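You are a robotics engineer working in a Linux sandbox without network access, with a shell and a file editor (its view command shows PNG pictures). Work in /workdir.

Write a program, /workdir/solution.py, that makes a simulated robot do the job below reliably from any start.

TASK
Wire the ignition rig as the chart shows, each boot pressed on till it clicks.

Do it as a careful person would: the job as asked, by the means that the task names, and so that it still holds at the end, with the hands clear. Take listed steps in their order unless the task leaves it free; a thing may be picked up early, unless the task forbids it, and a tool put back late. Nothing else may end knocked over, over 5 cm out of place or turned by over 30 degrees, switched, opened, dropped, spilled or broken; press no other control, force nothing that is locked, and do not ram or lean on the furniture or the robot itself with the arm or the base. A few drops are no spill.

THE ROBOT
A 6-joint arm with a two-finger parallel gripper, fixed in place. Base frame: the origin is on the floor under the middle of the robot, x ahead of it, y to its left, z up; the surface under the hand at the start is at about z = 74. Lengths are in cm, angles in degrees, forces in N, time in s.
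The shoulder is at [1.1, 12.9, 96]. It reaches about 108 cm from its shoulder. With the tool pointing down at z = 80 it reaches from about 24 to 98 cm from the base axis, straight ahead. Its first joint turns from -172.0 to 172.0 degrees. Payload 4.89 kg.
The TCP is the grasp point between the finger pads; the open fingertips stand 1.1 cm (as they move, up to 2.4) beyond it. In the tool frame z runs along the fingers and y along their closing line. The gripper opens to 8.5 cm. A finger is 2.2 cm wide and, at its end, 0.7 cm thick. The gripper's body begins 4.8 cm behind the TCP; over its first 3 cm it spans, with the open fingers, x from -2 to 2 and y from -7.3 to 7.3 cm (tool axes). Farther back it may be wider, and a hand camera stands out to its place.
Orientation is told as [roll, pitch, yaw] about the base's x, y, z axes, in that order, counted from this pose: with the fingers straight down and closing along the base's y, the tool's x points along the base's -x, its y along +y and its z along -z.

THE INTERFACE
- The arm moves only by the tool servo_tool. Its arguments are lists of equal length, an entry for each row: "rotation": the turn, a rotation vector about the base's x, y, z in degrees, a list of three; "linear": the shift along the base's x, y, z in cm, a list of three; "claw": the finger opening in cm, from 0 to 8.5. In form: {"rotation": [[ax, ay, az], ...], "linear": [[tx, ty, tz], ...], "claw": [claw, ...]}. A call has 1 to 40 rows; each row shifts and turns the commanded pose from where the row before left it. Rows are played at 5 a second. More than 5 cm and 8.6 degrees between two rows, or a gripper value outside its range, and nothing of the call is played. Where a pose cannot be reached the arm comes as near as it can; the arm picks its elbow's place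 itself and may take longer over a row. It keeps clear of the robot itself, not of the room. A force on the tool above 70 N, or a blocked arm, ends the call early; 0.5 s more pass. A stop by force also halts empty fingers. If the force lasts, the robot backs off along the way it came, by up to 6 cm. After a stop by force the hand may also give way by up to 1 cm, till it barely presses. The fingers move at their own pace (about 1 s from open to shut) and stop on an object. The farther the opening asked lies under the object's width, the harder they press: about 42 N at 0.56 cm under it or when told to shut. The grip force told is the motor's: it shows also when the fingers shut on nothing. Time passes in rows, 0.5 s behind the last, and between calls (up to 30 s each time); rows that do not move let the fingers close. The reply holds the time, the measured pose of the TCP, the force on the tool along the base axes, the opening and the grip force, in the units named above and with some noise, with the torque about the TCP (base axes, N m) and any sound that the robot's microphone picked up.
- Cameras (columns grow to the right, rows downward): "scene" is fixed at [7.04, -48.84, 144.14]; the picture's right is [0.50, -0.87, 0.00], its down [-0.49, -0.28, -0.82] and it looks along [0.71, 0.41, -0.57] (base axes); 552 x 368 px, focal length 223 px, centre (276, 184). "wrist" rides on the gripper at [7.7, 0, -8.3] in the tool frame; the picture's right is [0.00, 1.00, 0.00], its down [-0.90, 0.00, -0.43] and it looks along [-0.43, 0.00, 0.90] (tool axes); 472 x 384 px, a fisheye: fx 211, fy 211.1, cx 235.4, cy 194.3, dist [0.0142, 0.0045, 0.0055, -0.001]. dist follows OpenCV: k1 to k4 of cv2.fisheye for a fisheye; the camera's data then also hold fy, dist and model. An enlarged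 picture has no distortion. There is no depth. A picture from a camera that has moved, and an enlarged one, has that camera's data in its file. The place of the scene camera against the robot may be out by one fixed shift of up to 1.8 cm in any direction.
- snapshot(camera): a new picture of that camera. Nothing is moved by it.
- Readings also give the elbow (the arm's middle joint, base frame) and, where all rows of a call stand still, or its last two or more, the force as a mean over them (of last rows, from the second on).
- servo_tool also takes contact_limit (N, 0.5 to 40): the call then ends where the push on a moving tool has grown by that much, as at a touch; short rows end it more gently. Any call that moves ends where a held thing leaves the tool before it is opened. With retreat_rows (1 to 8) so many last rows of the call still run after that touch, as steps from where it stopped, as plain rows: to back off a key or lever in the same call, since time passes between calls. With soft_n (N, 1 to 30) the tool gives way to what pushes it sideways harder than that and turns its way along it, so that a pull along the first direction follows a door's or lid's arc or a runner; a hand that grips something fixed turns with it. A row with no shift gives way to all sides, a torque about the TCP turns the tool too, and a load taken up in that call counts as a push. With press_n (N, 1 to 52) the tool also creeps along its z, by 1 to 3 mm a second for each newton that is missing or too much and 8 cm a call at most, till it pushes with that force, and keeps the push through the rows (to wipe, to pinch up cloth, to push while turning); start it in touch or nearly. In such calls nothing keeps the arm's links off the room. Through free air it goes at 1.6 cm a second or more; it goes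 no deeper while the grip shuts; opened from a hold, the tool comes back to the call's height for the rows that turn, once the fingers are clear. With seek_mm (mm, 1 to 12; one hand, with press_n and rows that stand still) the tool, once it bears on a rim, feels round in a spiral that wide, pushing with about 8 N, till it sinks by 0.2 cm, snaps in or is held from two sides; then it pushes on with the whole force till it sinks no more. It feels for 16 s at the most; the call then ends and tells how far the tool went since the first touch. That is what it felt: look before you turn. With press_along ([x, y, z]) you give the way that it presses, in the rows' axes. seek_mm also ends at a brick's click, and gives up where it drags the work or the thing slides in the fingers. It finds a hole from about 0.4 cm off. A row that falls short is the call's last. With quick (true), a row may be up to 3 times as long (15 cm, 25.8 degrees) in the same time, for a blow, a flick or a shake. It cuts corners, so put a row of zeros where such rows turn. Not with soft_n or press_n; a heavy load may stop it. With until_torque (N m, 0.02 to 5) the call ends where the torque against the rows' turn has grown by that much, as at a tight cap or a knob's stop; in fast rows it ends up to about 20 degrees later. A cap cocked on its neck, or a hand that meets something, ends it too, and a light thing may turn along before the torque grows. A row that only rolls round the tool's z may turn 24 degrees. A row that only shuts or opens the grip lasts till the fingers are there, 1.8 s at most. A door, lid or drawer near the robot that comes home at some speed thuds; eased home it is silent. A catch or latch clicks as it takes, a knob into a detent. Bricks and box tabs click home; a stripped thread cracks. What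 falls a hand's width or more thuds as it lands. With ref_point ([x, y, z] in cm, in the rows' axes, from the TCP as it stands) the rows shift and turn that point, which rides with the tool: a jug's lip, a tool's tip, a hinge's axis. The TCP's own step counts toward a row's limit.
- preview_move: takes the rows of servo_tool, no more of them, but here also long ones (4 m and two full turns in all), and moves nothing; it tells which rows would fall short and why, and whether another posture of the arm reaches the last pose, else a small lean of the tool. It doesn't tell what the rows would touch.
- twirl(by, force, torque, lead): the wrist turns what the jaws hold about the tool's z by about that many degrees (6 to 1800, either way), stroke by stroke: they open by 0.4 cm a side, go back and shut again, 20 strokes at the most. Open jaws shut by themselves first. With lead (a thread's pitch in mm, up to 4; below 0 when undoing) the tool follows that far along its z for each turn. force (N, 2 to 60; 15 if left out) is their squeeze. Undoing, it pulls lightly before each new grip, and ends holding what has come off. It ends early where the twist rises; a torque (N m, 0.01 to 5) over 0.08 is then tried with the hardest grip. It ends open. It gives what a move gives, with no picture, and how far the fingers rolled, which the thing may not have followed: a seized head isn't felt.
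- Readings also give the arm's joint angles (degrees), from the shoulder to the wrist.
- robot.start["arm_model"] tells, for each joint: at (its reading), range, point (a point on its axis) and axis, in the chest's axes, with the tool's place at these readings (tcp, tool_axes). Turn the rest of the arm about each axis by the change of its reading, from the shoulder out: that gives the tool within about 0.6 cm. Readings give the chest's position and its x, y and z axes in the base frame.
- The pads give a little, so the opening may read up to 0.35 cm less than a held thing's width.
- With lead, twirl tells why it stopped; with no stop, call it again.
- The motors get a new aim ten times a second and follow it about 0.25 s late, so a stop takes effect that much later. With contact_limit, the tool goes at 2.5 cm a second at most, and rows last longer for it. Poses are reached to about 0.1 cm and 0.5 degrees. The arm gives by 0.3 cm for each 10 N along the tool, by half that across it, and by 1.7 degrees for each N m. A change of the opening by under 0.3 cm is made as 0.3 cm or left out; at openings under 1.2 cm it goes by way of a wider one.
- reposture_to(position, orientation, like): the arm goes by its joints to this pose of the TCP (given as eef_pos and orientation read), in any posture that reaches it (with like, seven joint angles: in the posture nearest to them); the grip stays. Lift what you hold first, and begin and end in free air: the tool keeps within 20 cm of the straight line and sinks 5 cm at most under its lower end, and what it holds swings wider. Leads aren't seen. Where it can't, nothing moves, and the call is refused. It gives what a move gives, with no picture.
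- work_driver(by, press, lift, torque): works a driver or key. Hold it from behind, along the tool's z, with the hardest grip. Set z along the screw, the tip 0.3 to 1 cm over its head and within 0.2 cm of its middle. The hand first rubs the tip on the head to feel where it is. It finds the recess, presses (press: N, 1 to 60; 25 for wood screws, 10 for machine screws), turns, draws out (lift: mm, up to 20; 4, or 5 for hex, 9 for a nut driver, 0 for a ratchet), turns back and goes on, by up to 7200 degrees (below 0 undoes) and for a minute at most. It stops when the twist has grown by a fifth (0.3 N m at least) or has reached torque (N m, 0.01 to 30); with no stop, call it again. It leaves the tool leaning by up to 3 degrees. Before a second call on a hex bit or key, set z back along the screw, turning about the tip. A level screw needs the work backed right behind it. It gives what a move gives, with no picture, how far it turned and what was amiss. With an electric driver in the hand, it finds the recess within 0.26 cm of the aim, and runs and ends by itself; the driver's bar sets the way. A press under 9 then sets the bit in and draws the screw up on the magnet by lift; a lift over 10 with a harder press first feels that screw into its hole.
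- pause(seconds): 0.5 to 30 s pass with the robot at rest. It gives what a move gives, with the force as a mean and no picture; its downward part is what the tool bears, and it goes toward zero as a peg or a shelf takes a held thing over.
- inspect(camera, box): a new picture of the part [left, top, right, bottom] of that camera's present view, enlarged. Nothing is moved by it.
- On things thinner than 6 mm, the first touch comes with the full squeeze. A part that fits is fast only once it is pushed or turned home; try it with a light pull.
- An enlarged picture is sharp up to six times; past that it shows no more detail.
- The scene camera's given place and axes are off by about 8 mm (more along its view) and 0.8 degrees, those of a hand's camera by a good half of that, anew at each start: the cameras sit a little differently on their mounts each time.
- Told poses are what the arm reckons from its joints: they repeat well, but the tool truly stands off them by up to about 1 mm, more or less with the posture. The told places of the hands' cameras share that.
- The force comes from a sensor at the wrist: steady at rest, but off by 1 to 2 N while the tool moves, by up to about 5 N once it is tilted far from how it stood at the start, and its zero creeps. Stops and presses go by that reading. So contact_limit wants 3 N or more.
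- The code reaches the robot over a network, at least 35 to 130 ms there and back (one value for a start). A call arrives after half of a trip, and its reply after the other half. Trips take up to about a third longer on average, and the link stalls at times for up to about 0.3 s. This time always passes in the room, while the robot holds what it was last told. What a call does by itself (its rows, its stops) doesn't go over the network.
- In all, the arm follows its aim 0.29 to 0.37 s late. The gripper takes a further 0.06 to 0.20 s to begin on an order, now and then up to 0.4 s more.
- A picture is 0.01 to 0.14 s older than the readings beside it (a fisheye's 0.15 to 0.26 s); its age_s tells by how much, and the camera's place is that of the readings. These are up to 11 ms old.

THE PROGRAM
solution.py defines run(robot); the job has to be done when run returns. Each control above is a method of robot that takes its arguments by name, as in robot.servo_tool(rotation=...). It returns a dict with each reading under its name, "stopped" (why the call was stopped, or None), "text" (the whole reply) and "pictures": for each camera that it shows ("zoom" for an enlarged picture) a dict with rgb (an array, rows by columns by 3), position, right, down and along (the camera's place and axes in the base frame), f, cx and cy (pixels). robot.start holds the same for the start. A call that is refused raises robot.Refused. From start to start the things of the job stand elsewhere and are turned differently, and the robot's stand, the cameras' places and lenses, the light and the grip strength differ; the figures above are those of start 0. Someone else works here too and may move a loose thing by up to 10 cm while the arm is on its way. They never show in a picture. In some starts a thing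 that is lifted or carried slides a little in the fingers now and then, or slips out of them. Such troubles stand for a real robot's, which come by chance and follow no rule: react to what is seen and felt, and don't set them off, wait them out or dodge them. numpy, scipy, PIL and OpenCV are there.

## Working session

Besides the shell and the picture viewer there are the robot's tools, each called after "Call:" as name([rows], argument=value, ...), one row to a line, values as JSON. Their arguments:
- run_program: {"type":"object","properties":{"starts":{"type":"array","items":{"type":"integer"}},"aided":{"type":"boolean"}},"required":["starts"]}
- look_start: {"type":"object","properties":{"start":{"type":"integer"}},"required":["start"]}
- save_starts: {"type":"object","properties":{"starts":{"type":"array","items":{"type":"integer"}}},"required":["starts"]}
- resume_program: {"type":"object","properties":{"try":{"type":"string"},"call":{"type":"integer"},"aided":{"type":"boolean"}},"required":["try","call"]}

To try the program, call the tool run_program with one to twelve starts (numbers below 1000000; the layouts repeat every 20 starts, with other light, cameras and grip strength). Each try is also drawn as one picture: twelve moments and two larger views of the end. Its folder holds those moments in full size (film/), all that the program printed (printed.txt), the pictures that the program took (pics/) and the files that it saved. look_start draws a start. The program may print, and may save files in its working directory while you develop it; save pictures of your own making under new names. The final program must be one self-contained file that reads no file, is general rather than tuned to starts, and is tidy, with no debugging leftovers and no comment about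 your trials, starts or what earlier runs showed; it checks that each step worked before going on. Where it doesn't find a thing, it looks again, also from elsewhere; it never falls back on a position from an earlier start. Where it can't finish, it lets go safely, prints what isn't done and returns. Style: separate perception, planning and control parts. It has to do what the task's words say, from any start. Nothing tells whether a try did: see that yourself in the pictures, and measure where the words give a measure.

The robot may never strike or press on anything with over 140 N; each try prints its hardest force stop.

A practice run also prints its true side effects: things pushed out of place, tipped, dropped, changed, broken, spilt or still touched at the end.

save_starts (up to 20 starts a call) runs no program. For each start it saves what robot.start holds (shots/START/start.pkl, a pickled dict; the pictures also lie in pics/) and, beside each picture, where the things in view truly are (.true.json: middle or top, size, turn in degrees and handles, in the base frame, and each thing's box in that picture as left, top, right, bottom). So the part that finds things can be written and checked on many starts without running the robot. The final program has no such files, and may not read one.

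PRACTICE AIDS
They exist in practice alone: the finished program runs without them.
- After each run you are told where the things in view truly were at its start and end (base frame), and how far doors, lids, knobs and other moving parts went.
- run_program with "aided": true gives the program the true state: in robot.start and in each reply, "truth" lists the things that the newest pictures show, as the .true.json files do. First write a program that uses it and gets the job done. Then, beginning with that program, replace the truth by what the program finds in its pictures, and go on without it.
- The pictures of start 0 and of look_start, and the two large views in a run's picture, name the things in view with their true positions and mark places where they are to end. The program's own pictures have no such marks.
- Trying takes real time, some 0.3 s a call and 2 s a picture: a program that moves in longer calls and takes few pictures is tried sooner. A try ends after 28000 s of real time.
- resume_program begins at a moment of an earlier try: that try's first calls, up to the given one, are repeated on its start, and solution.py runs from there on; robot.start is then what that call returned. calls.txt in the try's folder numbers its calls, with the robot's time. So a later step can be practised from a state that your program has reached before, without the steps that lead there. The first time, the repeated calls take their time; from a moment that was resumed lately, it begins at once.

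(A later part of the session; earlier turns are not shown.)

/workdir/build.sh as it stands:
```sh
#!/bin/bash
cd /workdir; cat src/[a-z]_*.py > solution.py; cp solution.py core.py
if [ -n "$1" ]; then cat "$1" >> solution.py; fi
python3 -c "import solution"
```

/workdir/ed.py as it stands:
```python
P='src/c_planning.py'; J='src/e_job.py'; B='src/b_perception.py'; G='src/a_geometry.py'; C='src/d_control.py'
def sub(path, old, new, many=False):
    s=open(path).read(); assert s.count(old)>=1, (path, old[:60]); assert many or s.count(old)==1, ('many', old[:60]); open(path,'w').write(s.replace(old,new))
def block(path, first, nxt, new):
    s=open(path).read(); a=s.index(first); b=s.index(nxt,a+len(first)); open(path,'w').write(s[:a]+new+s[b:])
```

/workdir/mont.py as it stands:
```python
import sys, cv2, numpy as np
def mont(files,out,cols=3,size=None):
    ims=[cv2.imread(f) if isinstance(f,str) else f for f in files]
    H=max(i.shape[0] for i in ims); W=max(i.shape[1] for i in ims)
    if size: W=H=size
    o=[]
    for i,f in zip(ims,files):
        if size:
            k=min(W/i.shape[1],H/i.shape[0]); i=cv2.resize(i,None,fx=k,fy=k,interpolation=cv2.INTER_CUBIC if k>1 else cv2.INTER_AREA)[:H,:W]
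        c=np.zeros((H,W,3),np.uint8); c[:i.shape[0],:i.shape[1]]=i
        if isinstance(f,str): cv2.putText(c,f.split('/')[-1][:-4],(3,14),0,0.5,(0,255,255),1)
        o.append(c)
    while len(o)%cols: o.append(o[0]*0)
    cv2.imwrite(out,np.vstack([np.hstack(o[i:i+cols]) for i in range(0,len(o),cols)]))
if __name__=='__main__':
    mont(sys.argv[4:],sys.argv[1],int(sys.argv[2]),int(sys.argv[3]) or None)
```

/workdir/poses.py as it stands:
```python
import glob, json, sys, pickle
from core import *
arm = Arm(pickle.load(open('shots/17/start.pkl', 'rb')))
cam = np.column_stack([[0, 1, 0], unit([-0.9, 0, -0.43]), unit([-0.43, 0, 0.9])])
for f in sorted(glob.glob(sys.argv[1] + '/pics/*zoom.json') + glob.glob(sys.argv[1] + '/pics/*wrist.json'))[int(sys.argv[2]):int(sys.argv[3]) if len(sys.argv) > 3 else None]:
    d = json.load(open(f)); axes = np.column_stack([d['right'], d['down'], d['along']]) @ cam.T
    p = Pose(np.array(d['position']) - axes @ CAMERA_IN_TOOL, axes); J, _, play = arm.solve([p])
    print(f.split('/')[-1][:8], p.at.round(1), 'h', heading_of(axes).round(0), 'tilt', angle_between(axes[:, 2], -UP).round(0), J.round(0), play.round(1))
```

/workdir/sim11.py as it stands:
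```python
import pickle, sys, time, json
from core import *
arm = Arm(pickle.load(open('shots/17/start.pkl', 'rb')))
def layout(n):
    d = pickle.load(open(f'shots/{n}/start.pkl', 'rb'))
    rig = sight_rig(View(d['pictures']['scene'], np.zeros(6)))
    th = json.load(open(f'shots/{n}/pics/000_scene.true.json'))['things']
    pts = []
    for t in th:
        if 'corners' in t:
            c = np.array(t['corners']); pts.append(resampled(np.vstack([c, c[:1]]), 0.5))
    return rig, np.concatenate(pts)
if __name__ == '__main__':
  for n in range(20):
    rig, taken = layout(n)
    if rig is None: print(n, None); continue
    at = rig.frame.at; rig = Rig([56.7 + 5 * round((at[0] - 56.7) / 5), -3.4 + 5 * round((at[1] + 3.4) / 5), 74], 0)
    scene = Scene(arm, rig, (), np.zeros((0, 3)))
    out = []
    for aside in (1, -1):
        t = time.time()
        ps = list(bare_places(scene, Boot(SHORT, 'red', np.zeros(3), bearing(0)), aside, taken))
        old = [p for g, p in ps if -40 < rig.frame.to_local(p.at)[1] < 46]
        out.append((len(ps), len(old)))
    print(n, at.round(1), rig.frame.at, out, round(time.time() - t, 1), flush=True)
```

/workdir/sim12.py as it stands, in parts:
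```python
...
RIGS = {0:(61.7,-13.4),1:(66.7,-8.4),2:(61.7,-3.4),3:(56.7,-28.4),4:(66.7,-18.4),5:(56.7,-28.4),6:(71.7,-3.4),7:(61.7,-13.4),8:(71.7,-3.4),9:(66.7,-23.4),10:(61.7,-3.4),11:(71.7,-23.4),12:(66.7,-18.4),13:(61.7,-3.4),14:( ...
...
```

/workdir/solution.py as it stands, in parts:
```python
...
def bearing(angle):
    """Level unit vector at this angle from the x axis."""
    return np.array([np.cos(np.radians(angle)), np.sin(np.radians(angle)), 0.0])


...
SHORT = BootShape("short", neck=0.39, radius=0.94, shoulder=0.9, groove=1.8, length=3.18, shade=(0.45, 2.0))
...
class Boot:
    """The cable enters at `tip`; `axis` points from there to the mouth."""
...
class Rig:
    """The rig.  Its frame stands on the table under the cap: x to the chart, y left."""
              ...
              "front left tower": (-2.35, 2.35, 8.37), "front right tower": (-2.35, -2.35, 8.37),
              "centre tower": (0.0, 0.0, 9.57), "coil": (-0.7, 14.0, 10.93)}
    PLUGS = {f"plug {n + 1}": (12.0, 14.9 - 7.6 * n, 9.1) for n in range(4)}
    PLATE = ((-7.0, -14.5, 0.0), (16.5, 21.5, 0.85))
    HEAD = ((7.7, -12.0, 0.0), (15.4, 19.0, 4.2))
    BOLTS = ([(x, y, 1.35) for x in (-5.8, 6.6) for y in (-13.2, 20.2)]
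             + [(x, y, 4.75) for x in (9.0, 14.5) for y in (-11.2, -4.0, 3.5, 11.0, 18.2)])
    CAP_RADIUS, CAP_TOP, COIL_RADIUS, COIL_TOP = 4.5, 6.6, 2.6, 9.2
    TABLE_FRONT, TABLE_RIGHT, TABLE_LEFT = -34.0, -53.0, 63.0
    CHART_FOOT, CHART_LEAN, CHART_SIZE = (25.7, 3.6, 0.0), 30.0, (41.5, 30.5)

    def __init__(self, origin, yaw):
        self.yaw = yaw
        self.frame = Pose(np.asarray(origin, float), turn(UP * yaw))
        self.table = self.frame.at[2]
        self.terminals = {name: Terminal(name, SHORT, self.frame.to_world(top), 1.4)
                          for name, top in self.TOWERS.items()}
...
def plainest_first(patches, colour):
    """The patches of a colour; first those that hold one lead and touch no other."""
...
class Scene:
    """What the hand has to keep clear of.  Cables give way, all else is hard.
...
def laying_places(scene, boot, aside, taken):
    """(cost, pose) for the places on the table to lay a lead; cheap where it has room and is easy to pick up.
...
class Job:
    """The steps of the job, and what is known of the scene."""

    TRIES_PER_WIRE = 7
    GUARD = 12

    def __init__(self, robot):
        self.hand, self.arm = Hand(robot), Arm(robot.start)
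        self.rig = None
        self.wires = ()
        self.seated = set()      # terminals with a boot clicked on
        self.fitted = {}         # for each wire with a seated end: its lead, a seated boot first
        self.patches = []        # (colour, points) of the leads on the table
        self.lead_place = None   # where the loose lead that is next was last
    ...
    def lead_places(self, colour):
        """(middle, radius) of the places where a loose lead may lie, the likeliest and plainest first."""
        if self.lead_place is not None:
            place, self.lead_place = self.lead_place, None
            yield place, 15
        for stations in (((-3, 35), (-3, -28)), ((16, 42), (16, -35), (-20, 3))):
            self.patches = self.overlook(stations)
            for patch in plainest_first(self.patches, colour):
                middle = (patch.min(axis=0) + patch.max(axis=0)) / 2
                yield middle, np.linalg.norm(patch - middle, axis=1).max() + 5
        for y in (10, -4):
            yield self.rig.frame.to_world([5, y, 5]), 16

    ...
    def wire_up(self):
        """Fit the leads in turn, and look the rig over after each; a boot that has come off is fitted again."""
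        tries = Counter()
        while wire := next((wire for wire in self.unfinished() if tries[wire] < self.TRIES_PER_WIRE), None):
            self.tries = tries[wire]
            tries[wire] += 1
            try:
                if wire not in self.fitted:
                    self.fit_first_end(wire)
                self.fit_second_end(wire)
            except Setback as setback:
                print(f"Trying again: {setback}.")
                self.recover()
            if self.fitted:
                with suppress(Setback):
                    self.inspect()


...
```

```bash
cd /workdir && cat > e_lay3.py <<'EOF'
from ed import *
sub(G, "-34.0, -53.0, 63.0", "-34.0, -53.0, 60.0")
sub(J, '''        """(middle, radius) of the places where a loose lead may lie, the likeliest and plainest first."""
''', '''        """(middle, radius) of the places where a loose lead may lie, the likeliest and plainest first.

        Leads that have had their tries go last.
        """
''')
sub(J, '''            for patch in plainest_first(self.patches, colour):
''', '''            patches, passed = plainest_first(self.patches, colour), self.tries // self.TRIES_PER_LEAD
            for patch in patches[passed:] + patches[:passed]:
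''')
sub(J, '''    TRIES_PER_WIRE = 7
''', '''    TRIES_PER_WIRE = 7
    TRIES_PER_LEAD = 2
''')
sub(J, '''                print(f"Trying again: {setback}.")
''', '''                print(f"Trying again: {setback}.")
                if tries[wire] % self.TRIES_PER_LEAD == 0:
                    self.lead_place = None
''')
EOF
PYTHONPATH=. python3 e_lay3.py && ./build.sh && awk 'length>120' solution.py; cat > sim14.py <<'EOF'
from sim12 import *
def case(n):
    _, taken = layout(n)
    rig = Rig([*RIGS[n], 74], 0); scene = Scene(arm, rig, (), np.zeros((0, 3)))
    out = []
    for aside in (1, -1):
        ps = sorted(laying_places(scene, Boot(SHORT, 'red', np.zeros(3), bearing(0)), aside, taken), key=lambda o: o[0])
        out.append((len(ps), [round(float(c), 1) for c, _ in ps[:3]]))
    return f'{n}: {out}'
from multiprocessing import Pool
for s in Pool(2).imap(case, range(20)): print(s, flush=True)
EOF
python3 sim14.py; diff final_v3.py solution.py | grep -c '^[<>]'
```

```text
0: [(326, [0.0, 0.8, 1.0]), (339, [0.0, 0.0, 0.8])]
1: [(414, [0.0, 0.0, 0.0]), (408, [0.0, 0.0, 0.0])]
2: [(336, [0.6, 0.9, 1.4]), (350, [0.2, 0.2, 0.2])]
3: [(224, [2.1, 2.1, 2.1]), (252, [0.6, 0.6, 0.6])]
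4: [(423, [0.0, 0.0, 0.2]), (411, [1.2, 1.2, 1.4])]
5: [(224, [1.6, 1.8, 1.8]), (252, [0.0, 0.0, 0.2])]
6: [(375, [0.0, 0.0, 0.0]), (389, [0.0, 0.0, 0.0])]
7: [(326, [1.2, 1.2, 1.2]), (339, [1.2, 1.2, 1.2])]
8: [(375, [0.0, 0.0, 0.0]), (389, [1.2, 1.2, 1.2])]
9: [(426, [0.0, 0.0, 0.0]), (411, [0.6, 1.2, 1.2])]
10: [(336, [0.8, 0.8, 0.8]), (350, [0.0, 0.0, 0.0])]
11: [(416, [0.0, 0.0, 0.0]), (401, [0.0, 0.0, 0.0])]
12: [(423, [0.0, 0.0, 0.3]), (411, [0.4, 0.4, 0.9])]
13: [(336, [1.2, 1.2, 1.2]), (350, [1.2, 2.3, 3.2])]
14: [(319, [1.2, 1.2, 1.2]), (335, [1.2, 1.2, 1.2])]
15: [(423, [0.0, 0.0, 0.0]), (411, [0.0, 0.2, 0.6])]
16: [(251, [1.2, 1.7, 1.7]), (278, [1.7, 2.0, 2.4])]
17: [(241, [1.7, 2.0, 2.0]), (267, [0.4, 0.4, 0.8])]
18: [(251, [4.3, 5.7, 6.5]), (278, [2.0, 2.4, 4.7])]
19: [(326, [0.6, 0.8, 0.8]), (339, [0.2, 0.3, 0.8])]
64
```

Call:
run_program(starts=[127,218])

```text
start 127: the program ran to its end; ended at 1471 s after 570 calls; force stops 0; side effects: none; picture: runs/041_start127/film.png
truly, at the start (base frame, cm): blue coil lead middle [55.9, 24.1, 74.4]; short tower boot middle [56.1, 15.0, 74.9], turned -64.0 degrees; short tower boot middle [60.3, 16.2, 74.9], turned -94.0 degrees; red plug lead middle [68.2, 19.1, 74.4]; short tower boot middle [65.7, 10.1, 74.9], turned -86.0 degrees; long plug boot middle [70.1, 10.4, 74.8], turned -92.0 degrees; red plug lead middle [87.3, 16.4, 74.4]; short tower boot middle [80.9, 9.7, 74.9], turned -115.0 degrees; long plug boot middle [84.9, 7.9, 74.8], turned -121.0 degrees; red plug lead middle [55.0, -41.9, 74.4]; short tower boot middle [55.3, -32.6, 74.9], turned -101.0 degrees; long plug boot middle [59.4, -34.2, 74.8], turned -54.0 degrees; red plug lead middle [68.8, -40.8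, 74.4]; short tower boot middle [71.0, -31.8, 74.9], turned -112.0 degrees; long plug boot middle [74.7, -34.2, 74.8], turned -66.0 degrees
truly, at the end (base frame, cm): blue coil lead middle [61.9, -6.9, 92.6]; short tower boot middle [61.7, -13.5, 83.8], turned -6.0 degrees; short tower boot middle [61.0, 0.5, 85.2], turned -118.0 degrees; red plug lead middle [68.6, -14.3, 91.6]; short tower boot middle [64.1, -15.8, 82.6], turned -71.0 degrees; long plug boot middle [73.7, -13.8, 83.3], turned -74.0 degrees; red plug lead middle [66.6, -17.9, 91.1]; short tower boot middle [59.4, -15.8, 82.6], turned -121.0 degrees; long plug boot middle [73.7, -21.4, 83.3], turned -88.0 degrees; red plug lead middle [66.4, -9.0, 90.9]; short tower boot middle [59.4, -11.1, 82.6], turned -37.0 degrees; long plug boot middle [73.7, -6.2, 83.3], turned 90.0 degrees; red plug lead middle [68.9, -5.0, 91.0]; short tower boot middle [64.1, -11.1, 82.6], turned 10.0 degrees; long plug boot middle [73.7, 1.4, 83.3], turned -105.0 degrees
Trying again: the free end of the red lead from the plug 2 to the front left tower was not found.
Trying again: the free end of the red lead from the plug 2 to the front left tower cannot be got at.

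start 218: the program ran to its end; ended at 1281 s after 474 calls; force stops 0; side effects: none; picture: runs/041_start218/film.png
truly, at the start (base frame, cm): blue coil lead middle [43.1, 25.1, 74.7]; short tower boot middle [37.9, 17.8, 74.9], turned 158.0 degrees; short tower boot middle [40.0, 16.8, 75.0], turned -177.0 degrees; red plug lead middle [48.0, 24.3, 74.7]; short tower boot middle [47.8, 15.1, 74.9], turned -171.0 degrees; long plug boot middle [50.3, 16.0, 74.8], turned -149.0 degrees; red plug lead middle [72.3, 19.0, 74.4]; short tower boot middle [75.0, 10.0, 74.9], turned -54.0 degrees; long plug boot middle [78.5, 12.7, 74.8], turned -60.0 degrees; red plug lead middle [47.9, -26.6, 74.4]; short tower boot middle [40.6, -21.0, 74.9], turned -46.0 degrees; long plug boot middle [44.3, -18.5, 74.8], turned 0.0 degrees; red plug lead middle [59.4, -34.9, 74.4]; short tower boot middle [59.0, -25.6, 74.9], turned -96.0 degrees; long plug boot middle [63.2, -26.9, 74.8], turned -50.0 degrees
truly, at the end (base frame, cm): blue coil lead middle [57.0, -2.0, 92.6]; short tower boot middle [56.7, -8.5, 83.8], turned -2.0 degrees; short tower boot middle [56.0, 5.5, 85.2], turned -121.0 degrees; red plug lead middle [63.4, -9.0, 91.6]; short tower boot middle [59.1, -10.8, 82.6], turned -70.0 degrees; long plug boot middle [68.6, -8.7, 83.3], turned -73.0 degrees; red plug lead middle [61.5, -13.1, 91.1]; short tower boot middle [54.4, -10.9, 82.6], turned -95.0 degrees; long plug boot middle [68.7, -16.4, 83.3], turned -90.0 degrees; red plug lead middle [61.4, -4.1, 90.9]; short tower boot middle [54.4, -6.2, 82.6], turned -45.0 degrees; long plug boot middle [68.7, -1.3, 83.3], turned 90.0 degrees; red plug lead middle [64.0, 0.0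, 91.0]; short tower boot middle [59.1, -6.1, 82.6], turned 9.0 degrees; long plug boot middle [68.7, 6.4, 83.3], turned -105.0 degrees
```

View /workdir/runs/041_start127/film.png

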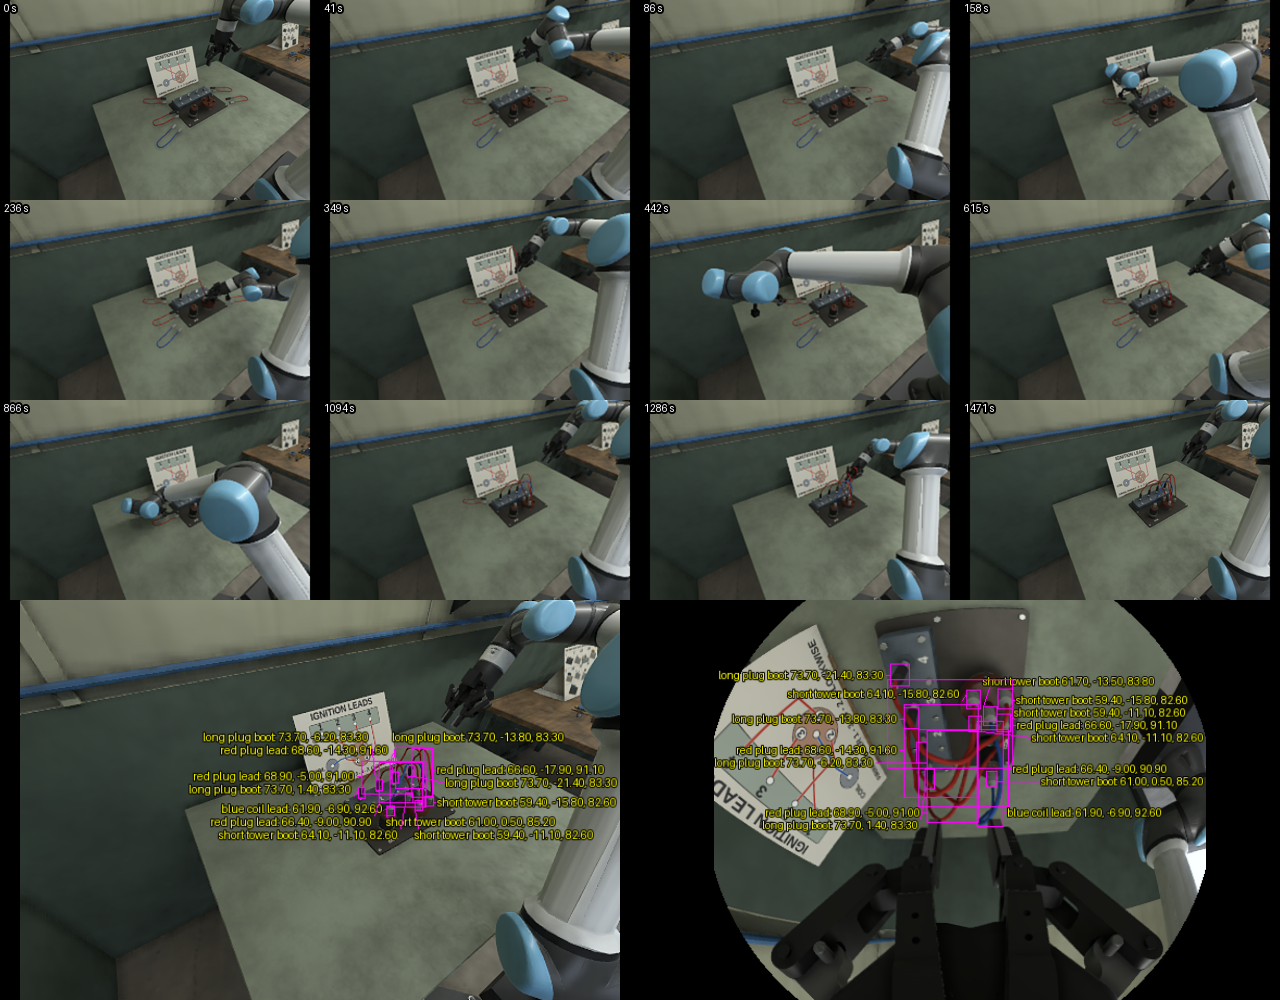

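```bash
cd /workdir && cp solution.py final_v4.py; ls runs/041_start127/pics/*.png | wc -l; python3 poses.py runs/041_start127 0 100 | cut -c1-70; ls runs/041_start127/pics | head -8
```

```text
136
000_wris [ 62.2  -7.8 111. ] h -0.0 tilt 0.0 [[-22.   8.  86.  94.  90
004_wris [ 62.1  -8.1 114. ] h -0.0 tilt 0.0 [[-22.   8.  82.  90.  90
008_zoom [ 62.6   6.4 103. ] h -3.0 tilt 3.0 [[ -7.   9.  98. 110.  90
013_zoom [ 52.2 -13.3  99.7] h 97.0 tilt 5.0 [[ -34.    1.  111.  108.
018_zoom [ 61.6  -6.6 115.8] h -3.0 tilt 2.0 [[-20.   8.  79.  85.  90
021_zoom [ 61.3 -19.6 103.1] h -3.0 tilt 3.0 [[-33.  11.  95. 108.  89
026_zoom [72.4 -3.3 99.6] h -103.0 tilt 5.0 [[-13.  25.  81. 106.  95.
031_zoom [ 45.6  -5.7 107.1] h -3.0 tilt 33.0 [[-41. -34. 136. 129.  7
035_zoom [ 73.5  -9.9 107.3] h -0.0 tilt 30.0 [[-24.  12.  98. 139.  7
039_wris [ 58.9  21.4 112. ] h -0.0 tilt 5.0 [[  9.   6.  89. 100.  91
043_wris [ 58.8 -41.5 111.9] h -0.0 tilt 5.0 [[-51.  21.  70.  94.  86
047_zoom [ 74.7 -31.5 103.4] h -122.0 tilt 18.0 [[-29.  39.  55.  93. 
051_zoom [ 60.7 -34.6 103.4] h -33.0 tilt 18.0 [[-46.  13.  98. 129.  
054_zoom [ 63.8 -48.6 103.4] h 58.0 tilt 18.0 [[ -56.   39.   54.   85
062_zoom [ 72.4 -38.9  79.2] h -116.0 tilt 53.0 [[-54.  59.  59.  87. 
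069_zoom [ 74.1 -35.4  76.3] h -116.0 tilt 54.0 [[-51.  61.  62.  93. 
078_zoom [74.2  2.8 88.5] h -105.0 tilt 36.0 [[  3.  41.  76. 105. 124
092_zoom [ 56.6   1.9 103.5] h 2.0 tilt 43.0 [[-21. -11. 137. 167.  74
096_zoom [ 61.7  -7.6 103.4] h 52.0 tilt 43.0 [[-40.   4. 112. 114.  4
099_zoom [ 70.1 -10.3 103.4] h 92.0 tilt 43.0 [[ -33.   30.   70.   72
106_zoom [67.7  6.4 84.6] h -69.0 tilt 46.0 [[  9.  36. 109. 161. 134.
110_zoom [69.3  3.2 81.2] h -69.0 tilt 46.0 [[  6.  41. 108. 168. 133.
114_zoom [ 63.3 -12.   87.4] h 45.0 tilt 39.0 [[-41.  21. 119. 143.  5
128_zoom [ 59.1   0.2 107.5] h -54.0 tilt 33.0 [[ -3.  -1. 113. 134. 1
131_zoom [ 54.1  -8.  107.5] h -10.0 tilt 33.0 [[-32. -17. 128. 142.  
134_zoom [ 56.3 -17.2 107.4] h 35.0 tilt 33.0 [[-49.  -4. 110. 110.  5
137_zoom [ 65.4 -22.3 107.5] h 85.0 tilt 33.0 [[ -43.   26.   68.   72
141_wris [ 58.9  21.5 112. ] h 0.0 tilt 5.0 [[ 9.  6. 88. 99. 91.  9.]
144_wris [ 58.8 -41.5 111.9] h 0.0 tilt 5.0 [[-51.  21.  70.  93.  86.
147_zoom [ 61.6 -33.2 103.5] h -130.0 tilt 18.0 [[-36.  23.  79. 101. 
151_zoom [ 47.3 -34.6 103.4] h -40.0 tilt 18.0 [[-57.  -2. 114. 130.  
154_zoom [ 48.5 -48.8 103.4] h 50.0 tilt 18.0 [[ -67.   23.   78.   92
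161_zoom [ 58.2 -39.4  79.4] h -105.0 tilt 53.0 [[-61.  52.  71.  79. 
167_zoom [ 59.2 -35.5  76.5] h -105.0 tilt 54.0 [[-59.  52.  77.  85. 
176_zoom [73.8 -7.9 88.4] h 90.0 tilt 37.0 [[ -29.   38.   80.   98.  
190_zoom [ 70.8   4.2 103.4] h -55.0 tilt 43.0 [[  4.  18. 101. 145. 1
194_zoom [ 69.2 -15.3 103.4] h 45.0 tilt 43.0 [[-41.  15. 100. 119.  4
197_zoom [ 77.1 -18.9 103.4] h 85.0 tilt 43.0 [[ -37.   43.   49.   66
201_zoom [ 76.3  18.6 103.4] h -109.0 tilt 28.0 [[ 12.  44.  45.  73. 
204_zoom [ 67.2  17.8 103.4] h -64.0 tilt 28.0 [[ 14.  20.  89. 114. 1
207_zoom [ 60.9  10.  103.4] h -14.0 tilt 28.0 [[ -1.   0. 118. 145.  
210_zoom [ 76.1  15.6 103.4] h -114.0 tilt 23.0 [[  8.  41.  50.  78. 
214_zoom [ 64.9  33.5 103.4] h -74.0 tilt 47.0 [[ 33.  35.  66.  85. 1
217_zoom [ 64.8  12.2 103.4] h -34.0 tilt 23.0 [[  5.   9. 104. 132. 1
222_zoom [ 59.1   0.  107.5] h -54.0 tilt 33.0 [[ -4.  -1. 113. 134. 1
225_zoom [ 54.1  -7.9 107.5] h -10.0 tilt 33.0 [[-31. -17. 128. 142.  
228_zoom [ 56.2 -17.2 107.5] h 36.0 tilt 33.0 [[-49.  -4. 111. 110.  5
231_zoom [ 65.4 -22.3 107.4] h 86.0 tilt 33.0 [[ -43.   26.   68.   72
234_zoom [ 56.1  -2.9 104.9] h -46.0 tilt 43.0 [[ -7.  -5. 128. 159. 1
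237_zoom [ 52.6 -12.  105. ] h 4.0 tilt 43.0 [[-48. -18. 136. 149.  58
241_zoom [ 57.4 -20.5 104.9] h 54.0 tilt 43.0 [[ -54.    7.  102.   93
245_zoom [ 56.9  -2.2 107.6] h -39.0 tilt 33.0 [[-10.  -8. 121. 143. 1
248_zoom [ 54.1 -11.2 107.5] h 5.0 tilt 33.0 [[-41. -15. 125. 134.  67
251_zoom [ 58.4 -19.6 107.4] h 51.0 tilt 33.0 [[ -49.    5.  100.   99
255_zoom [ 68.6 -22.1 107.5] h 101.0 tilt 33.0 [[ -39.   35.   52.   6
258_zoom [ 53.7  -6.  105. ] h -26.0 tilt 43.0 [[-22. -14. 137. 166.  
261_zoom [ 53.5 -15.9 105.1] h 24.0 tilt 43.0 [[-55. -11. 126. 126.  4
264_zoom [ 59.2 -21.6 104.9] h 64.0 tilt 43.0 [[ -52.   14.   92.   84
270_zoom [ 80.2 -10.8  84.8] h 111.0 tilt 45.0 [[ -26.   67.   30.   5
275_zoom [78.4 -7.7 81.1] h 111.0 tilt 46.0 [[ -25.   62.   44.   67. 
279_zoom [ 58.2 -10.8  87.4] h -15.0 tilt 37.0 [[-31.  17. 139. 192.  
290_zoom [ 62.    1.6 107.5] h -69.0 tilt 33.0 [[  1.   6. 103. 122. 1
293_zoom [ 55.1  -4.9 107.4] h -25.0 tilt 33.0 [[-20. -14. 126. 146.  
297_zoom [ 54.8 -14.4 107.5] h 21.0 tilt 33.0 [[-47. -11. 119. 122.  6
300_zoom [ 62.3 -21.7 107.4] h 70.0 tilt 33.0 [[ -46.   17.   82.   83
303_wris [ 58.9  21.5 112. ] h -0.0 tilt 5.0 [[ 9.  6. 88. 99. 91.  9.
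306_wris [ 58.9 -41.6 112. ] h -0.0 tilt 5.0 [[-51.  21.  69.  93.  86
309_zoom [ 52.   33.  103.4] h -65.0 tilt 18.0 [[ 30.  13.  93. 104. 1
312_zoom [ 47.3  19.5 103.4] h 25.0 tilt 18.0 [[  5. -14. 125. 127.  8
316_zoom [ 60.9  14.5 103.4] h 115.0 tilt 18.0 [[  -6.   12.   91.   9
320_zoom [58.9 21.2 79.5] h 106.0 tilt 52.0 [[ 27.  40. 104. 130. 141.
326_zoom [60.  17.5 76.5] h 106.0 tilt 52.0 [[ 24.  44. 106. 140. 141.
334_zoom [60.4 -0.8 89.9] h 60.0 tilt 38.0 [[-32.  13. 123. 134.  52. 
346_zoom [ 45.5   2.  103.9] h 3.0 tilt 43.0 [[-33. -37. 149. 148.  67
349_zoom [ 50.2  -6.7 103.9] h 53.0 tilt 43.0 [[ -50.  -12.  123.   99
352_zoom [ 57.8  -9.1 103.9] h 93.0 tilt 43.0 [[ -39.   15.   91.   73
357_zoom [52.4  4.9 85.7] h -20.0 tilt 50.0 [[ -5.  30. 150. 229. 101.
361_zoom [56.   3.6 82.6] h -20.0 tilt 51.0 [[ -7.  38. 144. 233. 100.
365_zoom [ 61.8 -14.6  88.6] h 90.0 tilt 38.0 [[ -40.   28.   95.   97
377_zoom [5.910e+01 1.000e-01 1.076e+02] h -54.0 tilt 33.0 [[ -3.  -1.
380_zoom [ 54.1  -7.9 107.5] h -10.0 tilt 33.0 [[-31. -17. 128. 142.  
383_zoom [ 56.3 -17.2 107.5] h 35.0 tilt 33.0 [[-49.  -4. 110. 110.  5
386_zoom [ 65.4 -22.2 107.5] h 86.0 tilt 33.0 [[ -43.   26.   68.   72
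390_wris [ 58.7  21.4 112. ] h -0.0 tilt 5.0 [[ 9.  6. 89. 99. 91.  9.
393_wris [ 58.8 -41.4 112. ] h -0.0 tilt 5.0 [[-51.  21.  70.  93.  86
396_zoom [ 65.5  28.5 103.3] h -73.0 tilt 18.0 [[ 20.  25.  77. 101. 1
399_zoom [ 58.8  15.8 103.4] h 16.0 tilt 18.0 [[  0.  -0. 113. 130.  8
402_zoom [ 71.3   9.1 103.5] h 107.0 tilt 18.0 [[ -10.   25.   75.   9
408_zoom [70.3 15.8 79.3] h 88.0 tilt 54.0 [[ 18.  52.  77. 103. 140. 
414_zoom [70.3 11.7 76.4] h 88.0 tilt 54.0 [[ 15.  53.  82. 112. 141. 
422_zoom [ 74.2 -15.3  88.6] h 105.0 tilt 36.0 [[ -32.   46.   63.   8
434_zoom [ 63.9  -3.5 103.4] h -63.0 tilt 43.0 [[ -3.  10. 112. 147. 1
437_zoom [ 57.  -12.1 103.4] h -13.0 tilt 43.0 [[-35.  -8. 134. 168.  
440_zoom [ 59.3 -22.6 103.4] h 36.0 tilt 43.0 [[-54.   6. 110. 115.  4
444_zoom [ 74.2  -8.6 104.7] h -128.0 tilt 28.0 [[-10.  36.  57.  79. 
447_zoom [ 65.9 -20.6 104.7] h 57.0 tilt 28.0 [[ -42.   17.   88.  100
450_zoom [ 71.2 -21.5 104.8] h 102.0 tilt 28.0 [[ -36.   37.   53.   6
456_zoom [ 69.7 -18.9  85.1] h 99.0 tilt 41.0 [[ -40.   41.   80.   93
461_zoom [ 70.  -15.6  81.4] h 99.0 tilt 41.0 [[ -38.   43.   84.  100
464_zoom [ 64.4 -16.9  87.4] h 105.0 tilt 37.0 [[ -38.   36.   82.   8
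000_scene.json
000_scene.png
000_wrist.json
000_wrist.png
004_wrist.json
004_wrist.png
008_zoom.json
008_zoom.png
```

```bash
cd /workdir && p=runs/041_start127/pics; python3 mont.py m1.png 5 300 $(for n in 176 190 194 197 201 204 207 210 214 217 222 225 228 231 234 237 241 245 248 251 255 258 261 264 270; do echo $p/${n}_zoom.png; done)
```

```text
(no output)
```

View /workdir/m1.png

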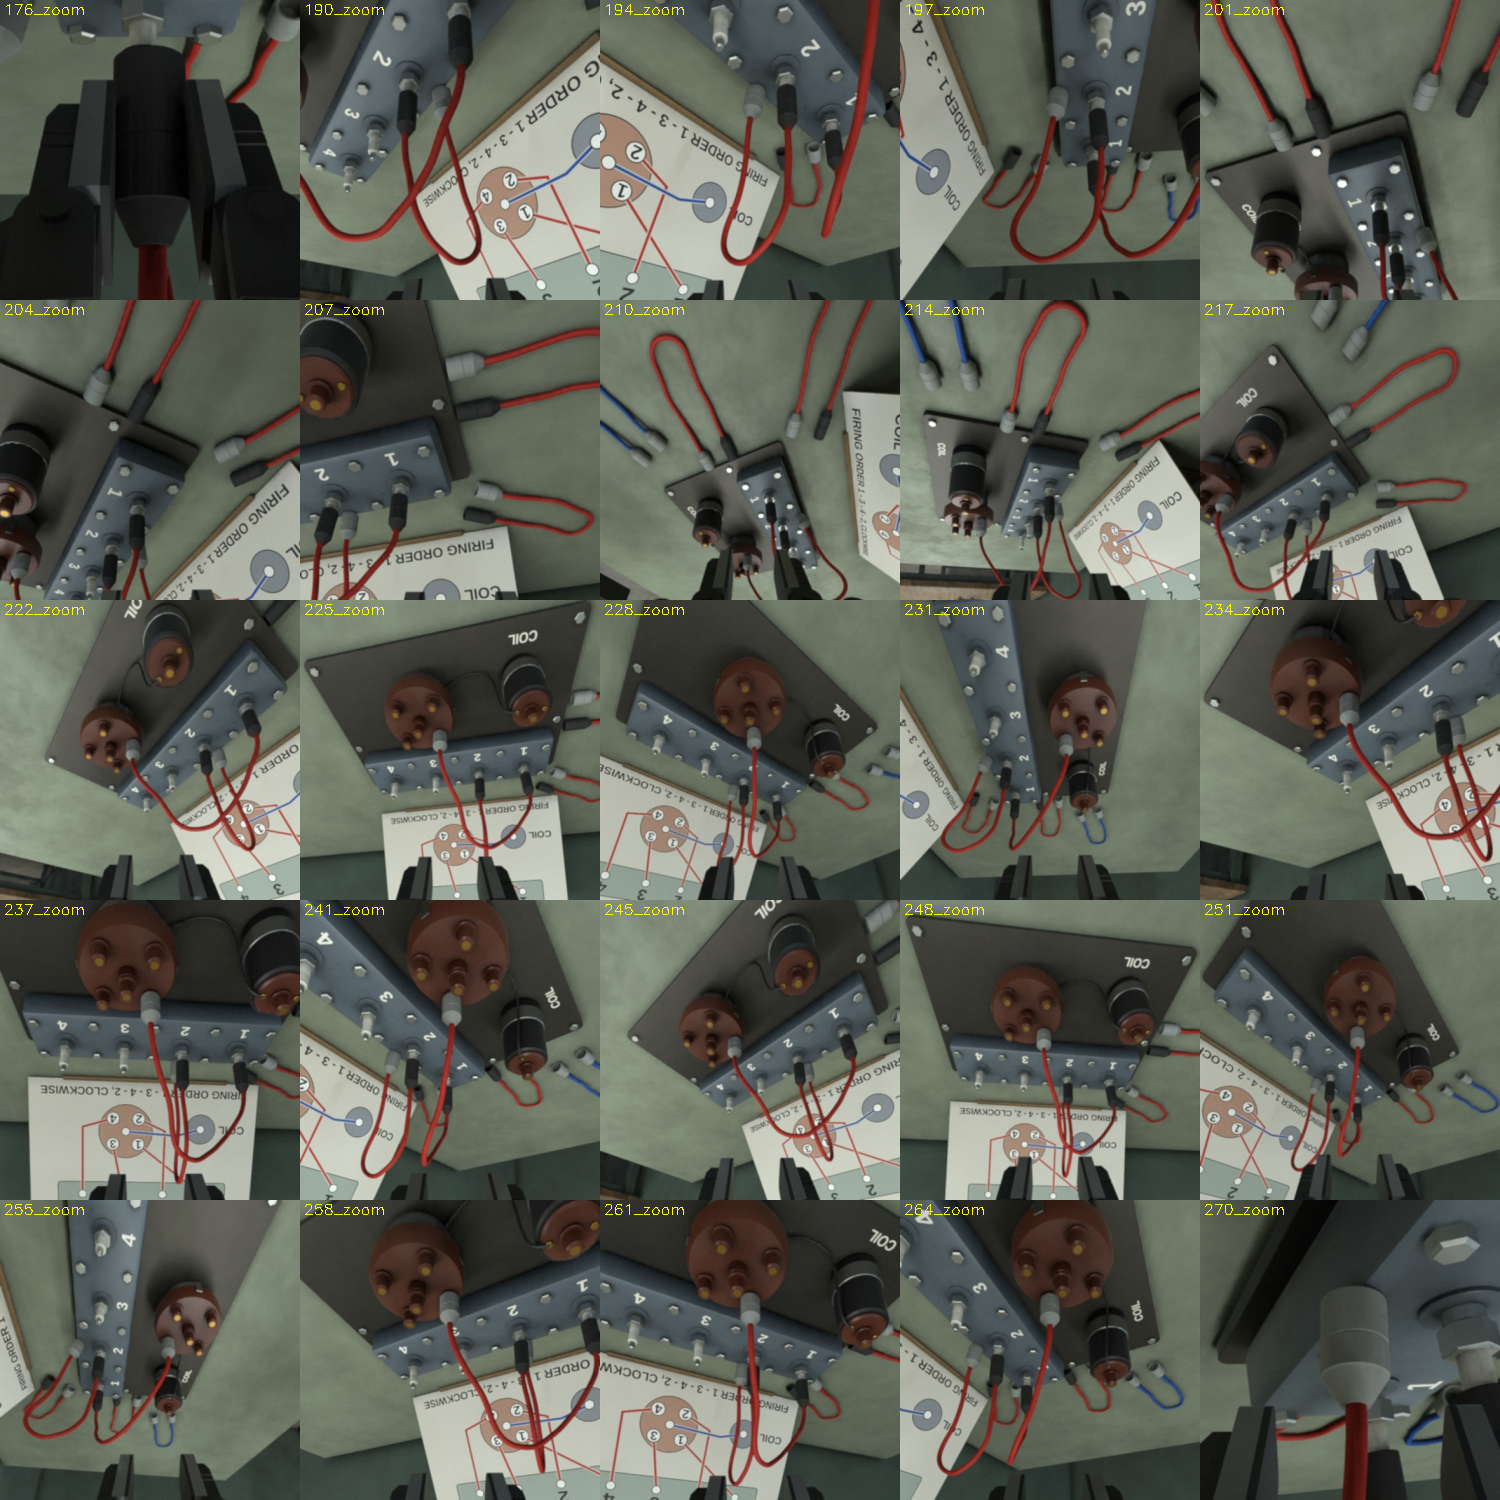

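```bash
cd /workdir && sed -n 1,60p src/b_perception.py | head -5; grep -n "^def \|^class " src/b_perception.py; sed -n '/^def find_boots/,/^def lead_patches/p' src/b_perception.py
```

```text
# =============================================================================
# Perception
# =============================================================================
7:class View:
87:def disc_kernel(radius):
93:def grid(xs, ys, z):
99:def sight_rig(view):
119:def yellow_spots(view, scale):
127:def match_cap(view, rig, spots):
139:def brass_top(view, top):
154:def calibrate(pictures, rig):
184:def read_chart(view, rig):
214:def cable_ends(view, colour, scale):
236:def crossing(view_a, pixels_a, view_b, pixels_b, slack):
246:def cable_cloud(views, colour, low, high):
275:def outline(boot, eye, count=7):
311:def outline_points(boot, eye, rows):
321:def edges_near(view, boot, rows, reach):
346:def in_shade(view, boot):
356:def nudged(boot, change):
362:def fit_boot(views, boot, reaches=(0.35, 0.25, 0.15, 0.1, 0.06, 0.06), leash=None):
402:def cable_behind(views, colour, tip, axes):
414:def directions(count):
421:def best_fit(views, guesses):
436:def boot_at(views, colour, shapes, tip):
450:def distinct(views, fits, known=()):
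463:def find_boots(views, centre, radius, rig, colours=("red", "blue")):
479:def sits_home(views, seated):
485:def likeness(view, boot, tips, axes):
527:def boot_in_hand(view, tool, expected):
557:def slant_of(held):
562:def centred(held):
569:def trace_cable(views, boot, others):
607:def follow_lead(views, boot, others):
620:def find_leads(views, centre, radius, rig, known):
643:def lead_patches(view, rig):
661:def plainest_first(patches, colour):
def find_boots(views, centre, radius, rig, colours=("red", "blue")):
    """All boots that the views show within a radius of a point, the plainest first."""
    fits = []
    for colour in colours:
        ends = [(view, cable_ends(view, colour, view.scale(centre))) for view in views]
        tips = np.concatenate([crossing(*a, *b, 0.3) for a, b in combinations(ends, 2)])
        tips = tips[(np.linalg.norm(tips - centre, axis=1) < radius) & (tips[:, 2] > rig.table)]
        tips = tips[rig.distance(tips) > -0.7]
        while len(tips):
            near = np.linalg.norm(tips[:, None] - tips[None], axis=-1) < 0.45
            group = near[near.sum(axis=1).argmax()]
            fits.append(boot_at(views, colour, PARTNERS[colour], tips[group].mean(axis=0)))
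            tips = tips[~group]
    return distinct(views, fits)


def sits_home(views, seated):
    """Whether the views show a boot just where it is when it is home."""
    seen = fit_boot(views, seated, reaches=(0.2, 0.12, 0.08, 0.06))
    return seen.support > 0.55 and np.linalg.norm(seen.middle - seated.middle) < 0.3


def likeness(view, boot, tips, axes):
    """How well (0 to 1) the view shows each mark of a boot, for each place and axis.

    The marks are the cable's colour, entry and flanks, the cone's flanks, the shoulder, the groove and
    the mouth.  The tube's flanks are left out, as they cannot be told from the fingers beside them.
    """
    shape, tips, axes = boot.shape, tips[:, None], axes[:, None]
    side = unit(np.cross(axes, view.camera.at - tips))
    front = np.cross(side, axes)
    ahead, aside = (np.sum((view.camera.at - tips) * way, axis=-1, keepdims=True) for way in (axes, front))
    blur = 1.5 / view.scale(tips.mean(axis=(0, 1)))

    def seen(image, along, radius, angle):
        outward = front * np.cos(angle) + side * np.sin(angle)
        return view.sample(image, view.project(tips + along * axes + radius * outward))

    def strength(contrast, pieces, usual):
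        size = np.linalg.norm(contrast.reshape(len(tips), pieces, -1, 3).mean(axis=2), axis=-1)
        return np.mean(size / (size + usual), axis=1)

    def ring(along, radius, profile, pieces, usual):
        angle = np.radians(np.linspace(-60, 60, 4 * pieces))[:, None]
        return strength(sum(weight * seen(view.tones, along + step * blur, radius, angle)
                            for step, weight in profile), pieces, usual)

    def flanks(first, last, start_radius, slope, usual):
        along = np.tile(np.linspace(first, last, 4), 2)[:, None]
        radius = start_radius + slope * along
        angle = np.repeat([-1, 1], 4)[:, None] * np.arccos(np.clip((radius + slope * (ahead - along)) / aside, -1, 1))
        outer, inner = (seen(view.tones, along, radius + step * blur, angle) for step in (1, -1))
        return strength(outer - inner, 2, usual)

    edge, line = ((-1, -1), (1, 1)), ((-2, -1), (0, 2), (2, -1))
    behind, before = (seen(view.cables[boot.colour], along, CABLE_RADIUS, np.radians([[-30], [0], [30]])).mean(axis=1)
                      for along in (-0.15, 0.15))
    return np.array([behind - before, ring(0, CABLE_RADIUS, edge, 1, 25), flanks(-0.6, -0.25, CABLE_RADIUS, 0, 25),
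                     flanks(0.1, 0.65, shape.neck, shape.flare, 12),
                     ring(shape.shoulder - CHAMFER, shape.radius, edge, 2, 8),
                     ring(shape.groove, shape.radius, line, 2, 8),
                     ring(shape.length, shape.radius - CHAMFER, edge, 3, 12)])


def boot_in_hand(view, tool, expected):
    """The boot between the fingers, in the tool's frame, searched for around where it was.

    First it is found in the picture, by the cable's entry or by all its marks,
    then its depth and its slant.  One view tells little about these two, so a
    change of them has to earn its place.
    """
    eye, entry, whole = tool.to_local(view.camera.at), slice(0, 3), slice(None)

    def best_near(boot, marks, spans, steps):
        changes = np.array(list(product(*(np.arange(-span, span + step / 2, step)
                                          for span, step in zip(spans, steps)))))
        sight = unit(boot.tip - eye)
        tips = boot.tip + changes[:, :3] @ [np.cross([0, 1, 0], sight), [0, 1, 0], sight]
        slants = slant_of(boot) + changes[:, 3]
        axes = np.column_stack([np.sin(np.radians(slants)), 0 * slants, np.cos(np.radians(slants))])
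        merit = likeness(view, expected, tool.to_world(tips), axes @ tool.axes.T)[marks].mean(axis=0)
        doubt = (np.log1p(((tips - expected.tip) @ sight / 0.3) ** 2)
                 + np.log1p(((slants - slant_of(expected)) / 4) ** 2))
        n = np.argmax(merit - 0.02 * doubt)
        return replace(expected, tip=tips[n], axis=axes[n], support=merit[n])

    def search(marks):
        rough = best_near(expected, marks, (1.4, 0.2, 0, 0), (0.02, 0.02, 1, 1))
        closer = best_near(rough, whole, (0.08, 0, 1.3, 30), (0.02, 1, 0.065, 1.5))
        return best_near(closer, whole, (0.02, 0.03, 0.12, 2), (0.01, 0.01, 0.03, 0.5))

    return centred(max(search(entry), search(whole), key=lambda fit: fit.support))


def slant_of(held):
    """The angle between the fingers and a boot that is given in the tool's frame."""
    return np.degrees(np.arctan2(held.axis[0], held.axis[2]))


def centred(held):
    """A boot in the tool's frame, set midway between the pads."""
    return replace(held, tip=held.tip * [1, 0, 1], axis=unit(held.axis * [1, 0, 1]))


# ---- Leads ------------------------------------------------------------------

def trace_cable(views, boot, others):
    """The course of a boot's cable, and that one of the other boots at which it ends (None if at none).

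    The cable is followed a centimetre at a time, along the likeliest few hundred courses at once.
    """
    def misfit(length):
        return 0.7 * np.maximum(0, np.abs(length - CABLE_LENGTH) - 1)

    ridges = [cv2.GaussianBlur(view.cables[boot.colour], (0, 0), 0.2 * view.scale(boot.tip)) for view in views]
    others = [other for other in others
              if other is not boot and (other.colour, other.shape) == (boot.colour, boot.partner_shape)]
    ways = directions(500)
    paths, heads, scores = boot.tip[None, None], -boot.axis[None], np.zeros(1)
    endings = []
    for length in range(1, int(CABLE_LENGTH) + 4):
        bends = 1 - heads @ ways.T
        path, way = np.nonzero(bends < 0.42)
        points = paths[path, -1] + ways[way]
        merit = scores[path] - 1.2 * bends[path, way] - 2 * np.maximum(0, TABLE_GUESS - 0.5 - points[:, 2])
        for view, ridge in zip(views, ridges):
            pixels = view.project(points)
            merit += np.where(view.shows(pixels), view.sample(ridge, pixels) - 0.5, -0.05) / len(views)
        order = np.argsort(-merit)[:5000]
        cells = np.round(points[order] / 0.25).astype(int) @ [1, 2 ** 12, 2 ** 24]
        keep = order[np.sort(np.unique(cells, return_index=True)[1])[:400]]
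        paths = np.concatenate([paths[path[keep]], points[keep, None]], axis=1)
        heads, scores = ways[way[keep]], merit[keep]
        if length > CABLE_LENGTH - 4:
            endings.append((scores[0] - 3 - misfit(length), paths[0], None))
            for other in others:
                misses = segment_distance(paths[:, -1], other.tip - 0.3 * other.axis, other.tip - 1.5 * other.axis)
                merit = (scores - 2 * misses - 2 * (1 - heads @ other.axis) + 2 * (other.support - 0.8)
                         - misfit(length + np.linalg.norm(paths[:, -1] - other.tip, axis=1)))
                endings.append((merit.max(), np.vstack([paths[merit.argmax()], other.tip]), other))
    _, course, partner = max(endings, key=lambda ending: ending[0])
    return resampled(course, 0.4), partner


def follow_lead(views, boot, others):
    """The lead of a boot; its other boot is one of `others`, or else is looked for where the cable stops."""
    cable, partner = trace_cable(views, boot, others)
    if partner is None:
        onward = unit(cable[-1] - cable[-4])
        fits = [boot_at(views, boot.colour, [boot.partner_shape], cable[-1] + shift * onward)
                for shift in (-1.2, -0.6, 0, 0.6)]
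        fits = distinct(views, fits, [boot, *(other for other in others if other.support > 0.7)])
        if fits:
            cable, partner = trace_cable(views, boot, fits)
    return Lead((boot, partner) if partner else (boot,), cable)


def find_leads(views, centre, radius, rig, known):
    """The leads of all plain boots round a point, but for the known leads."""
    def apart_from(lead, boots):
        """The boots that are neither a lead's own nor a trick of the light on its cable."""
        plain = [boot for boot in boots if boot.support > 0.65 or boot.distance(lead.cable).min() > 0.2]
        return distinct(views, plain, lead.boots)

    def credible(boot):
        """Whether a boot lies on the table or the rig, or else shows too plainly to doubt."""
        return boot.support > 0.78 or 0.3 < min(boot.middle[2] - rig.table, rig.distance(boot.middle)) < 2.2

    boots, leads = list(filter(credible, find_boots(views, centre, radius, rig))), []
    for lead in known:
        boots = apart_from(lead, boots)
    while boots:
        lead = follow_lead(views, boots[0], boots)
        lead = replace(lead, boots=tuple(filter(credible, lead.boots)))
        if boots[0].support > (0.6 if len(lead.boots) == 2 else 0.68):
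            leads.append(lead)
        boots = apart_from(lead, boots) if len(lead.boots) == 2 else boots[1:]
    return leads


def lead_patches(view, rig):
```

```bash
cd /workdir && cat runs/041_start127/pics/190_zoom.json; echo; sed -n '/^class View/,/^class Rig/p' src/a_geometry.py | head -130
```

```text
{"position": [64.29, 13.47, 104.28], "right": [0.8188, 0.5741, 0.0024], "down": [0.2117, -0.3059, 0.9282], "along": [0.5337, -0.7596, -0.3719], "f": 512.5, "cx": 230.6, "cy": 398.5, "age_s": 0.174}
```

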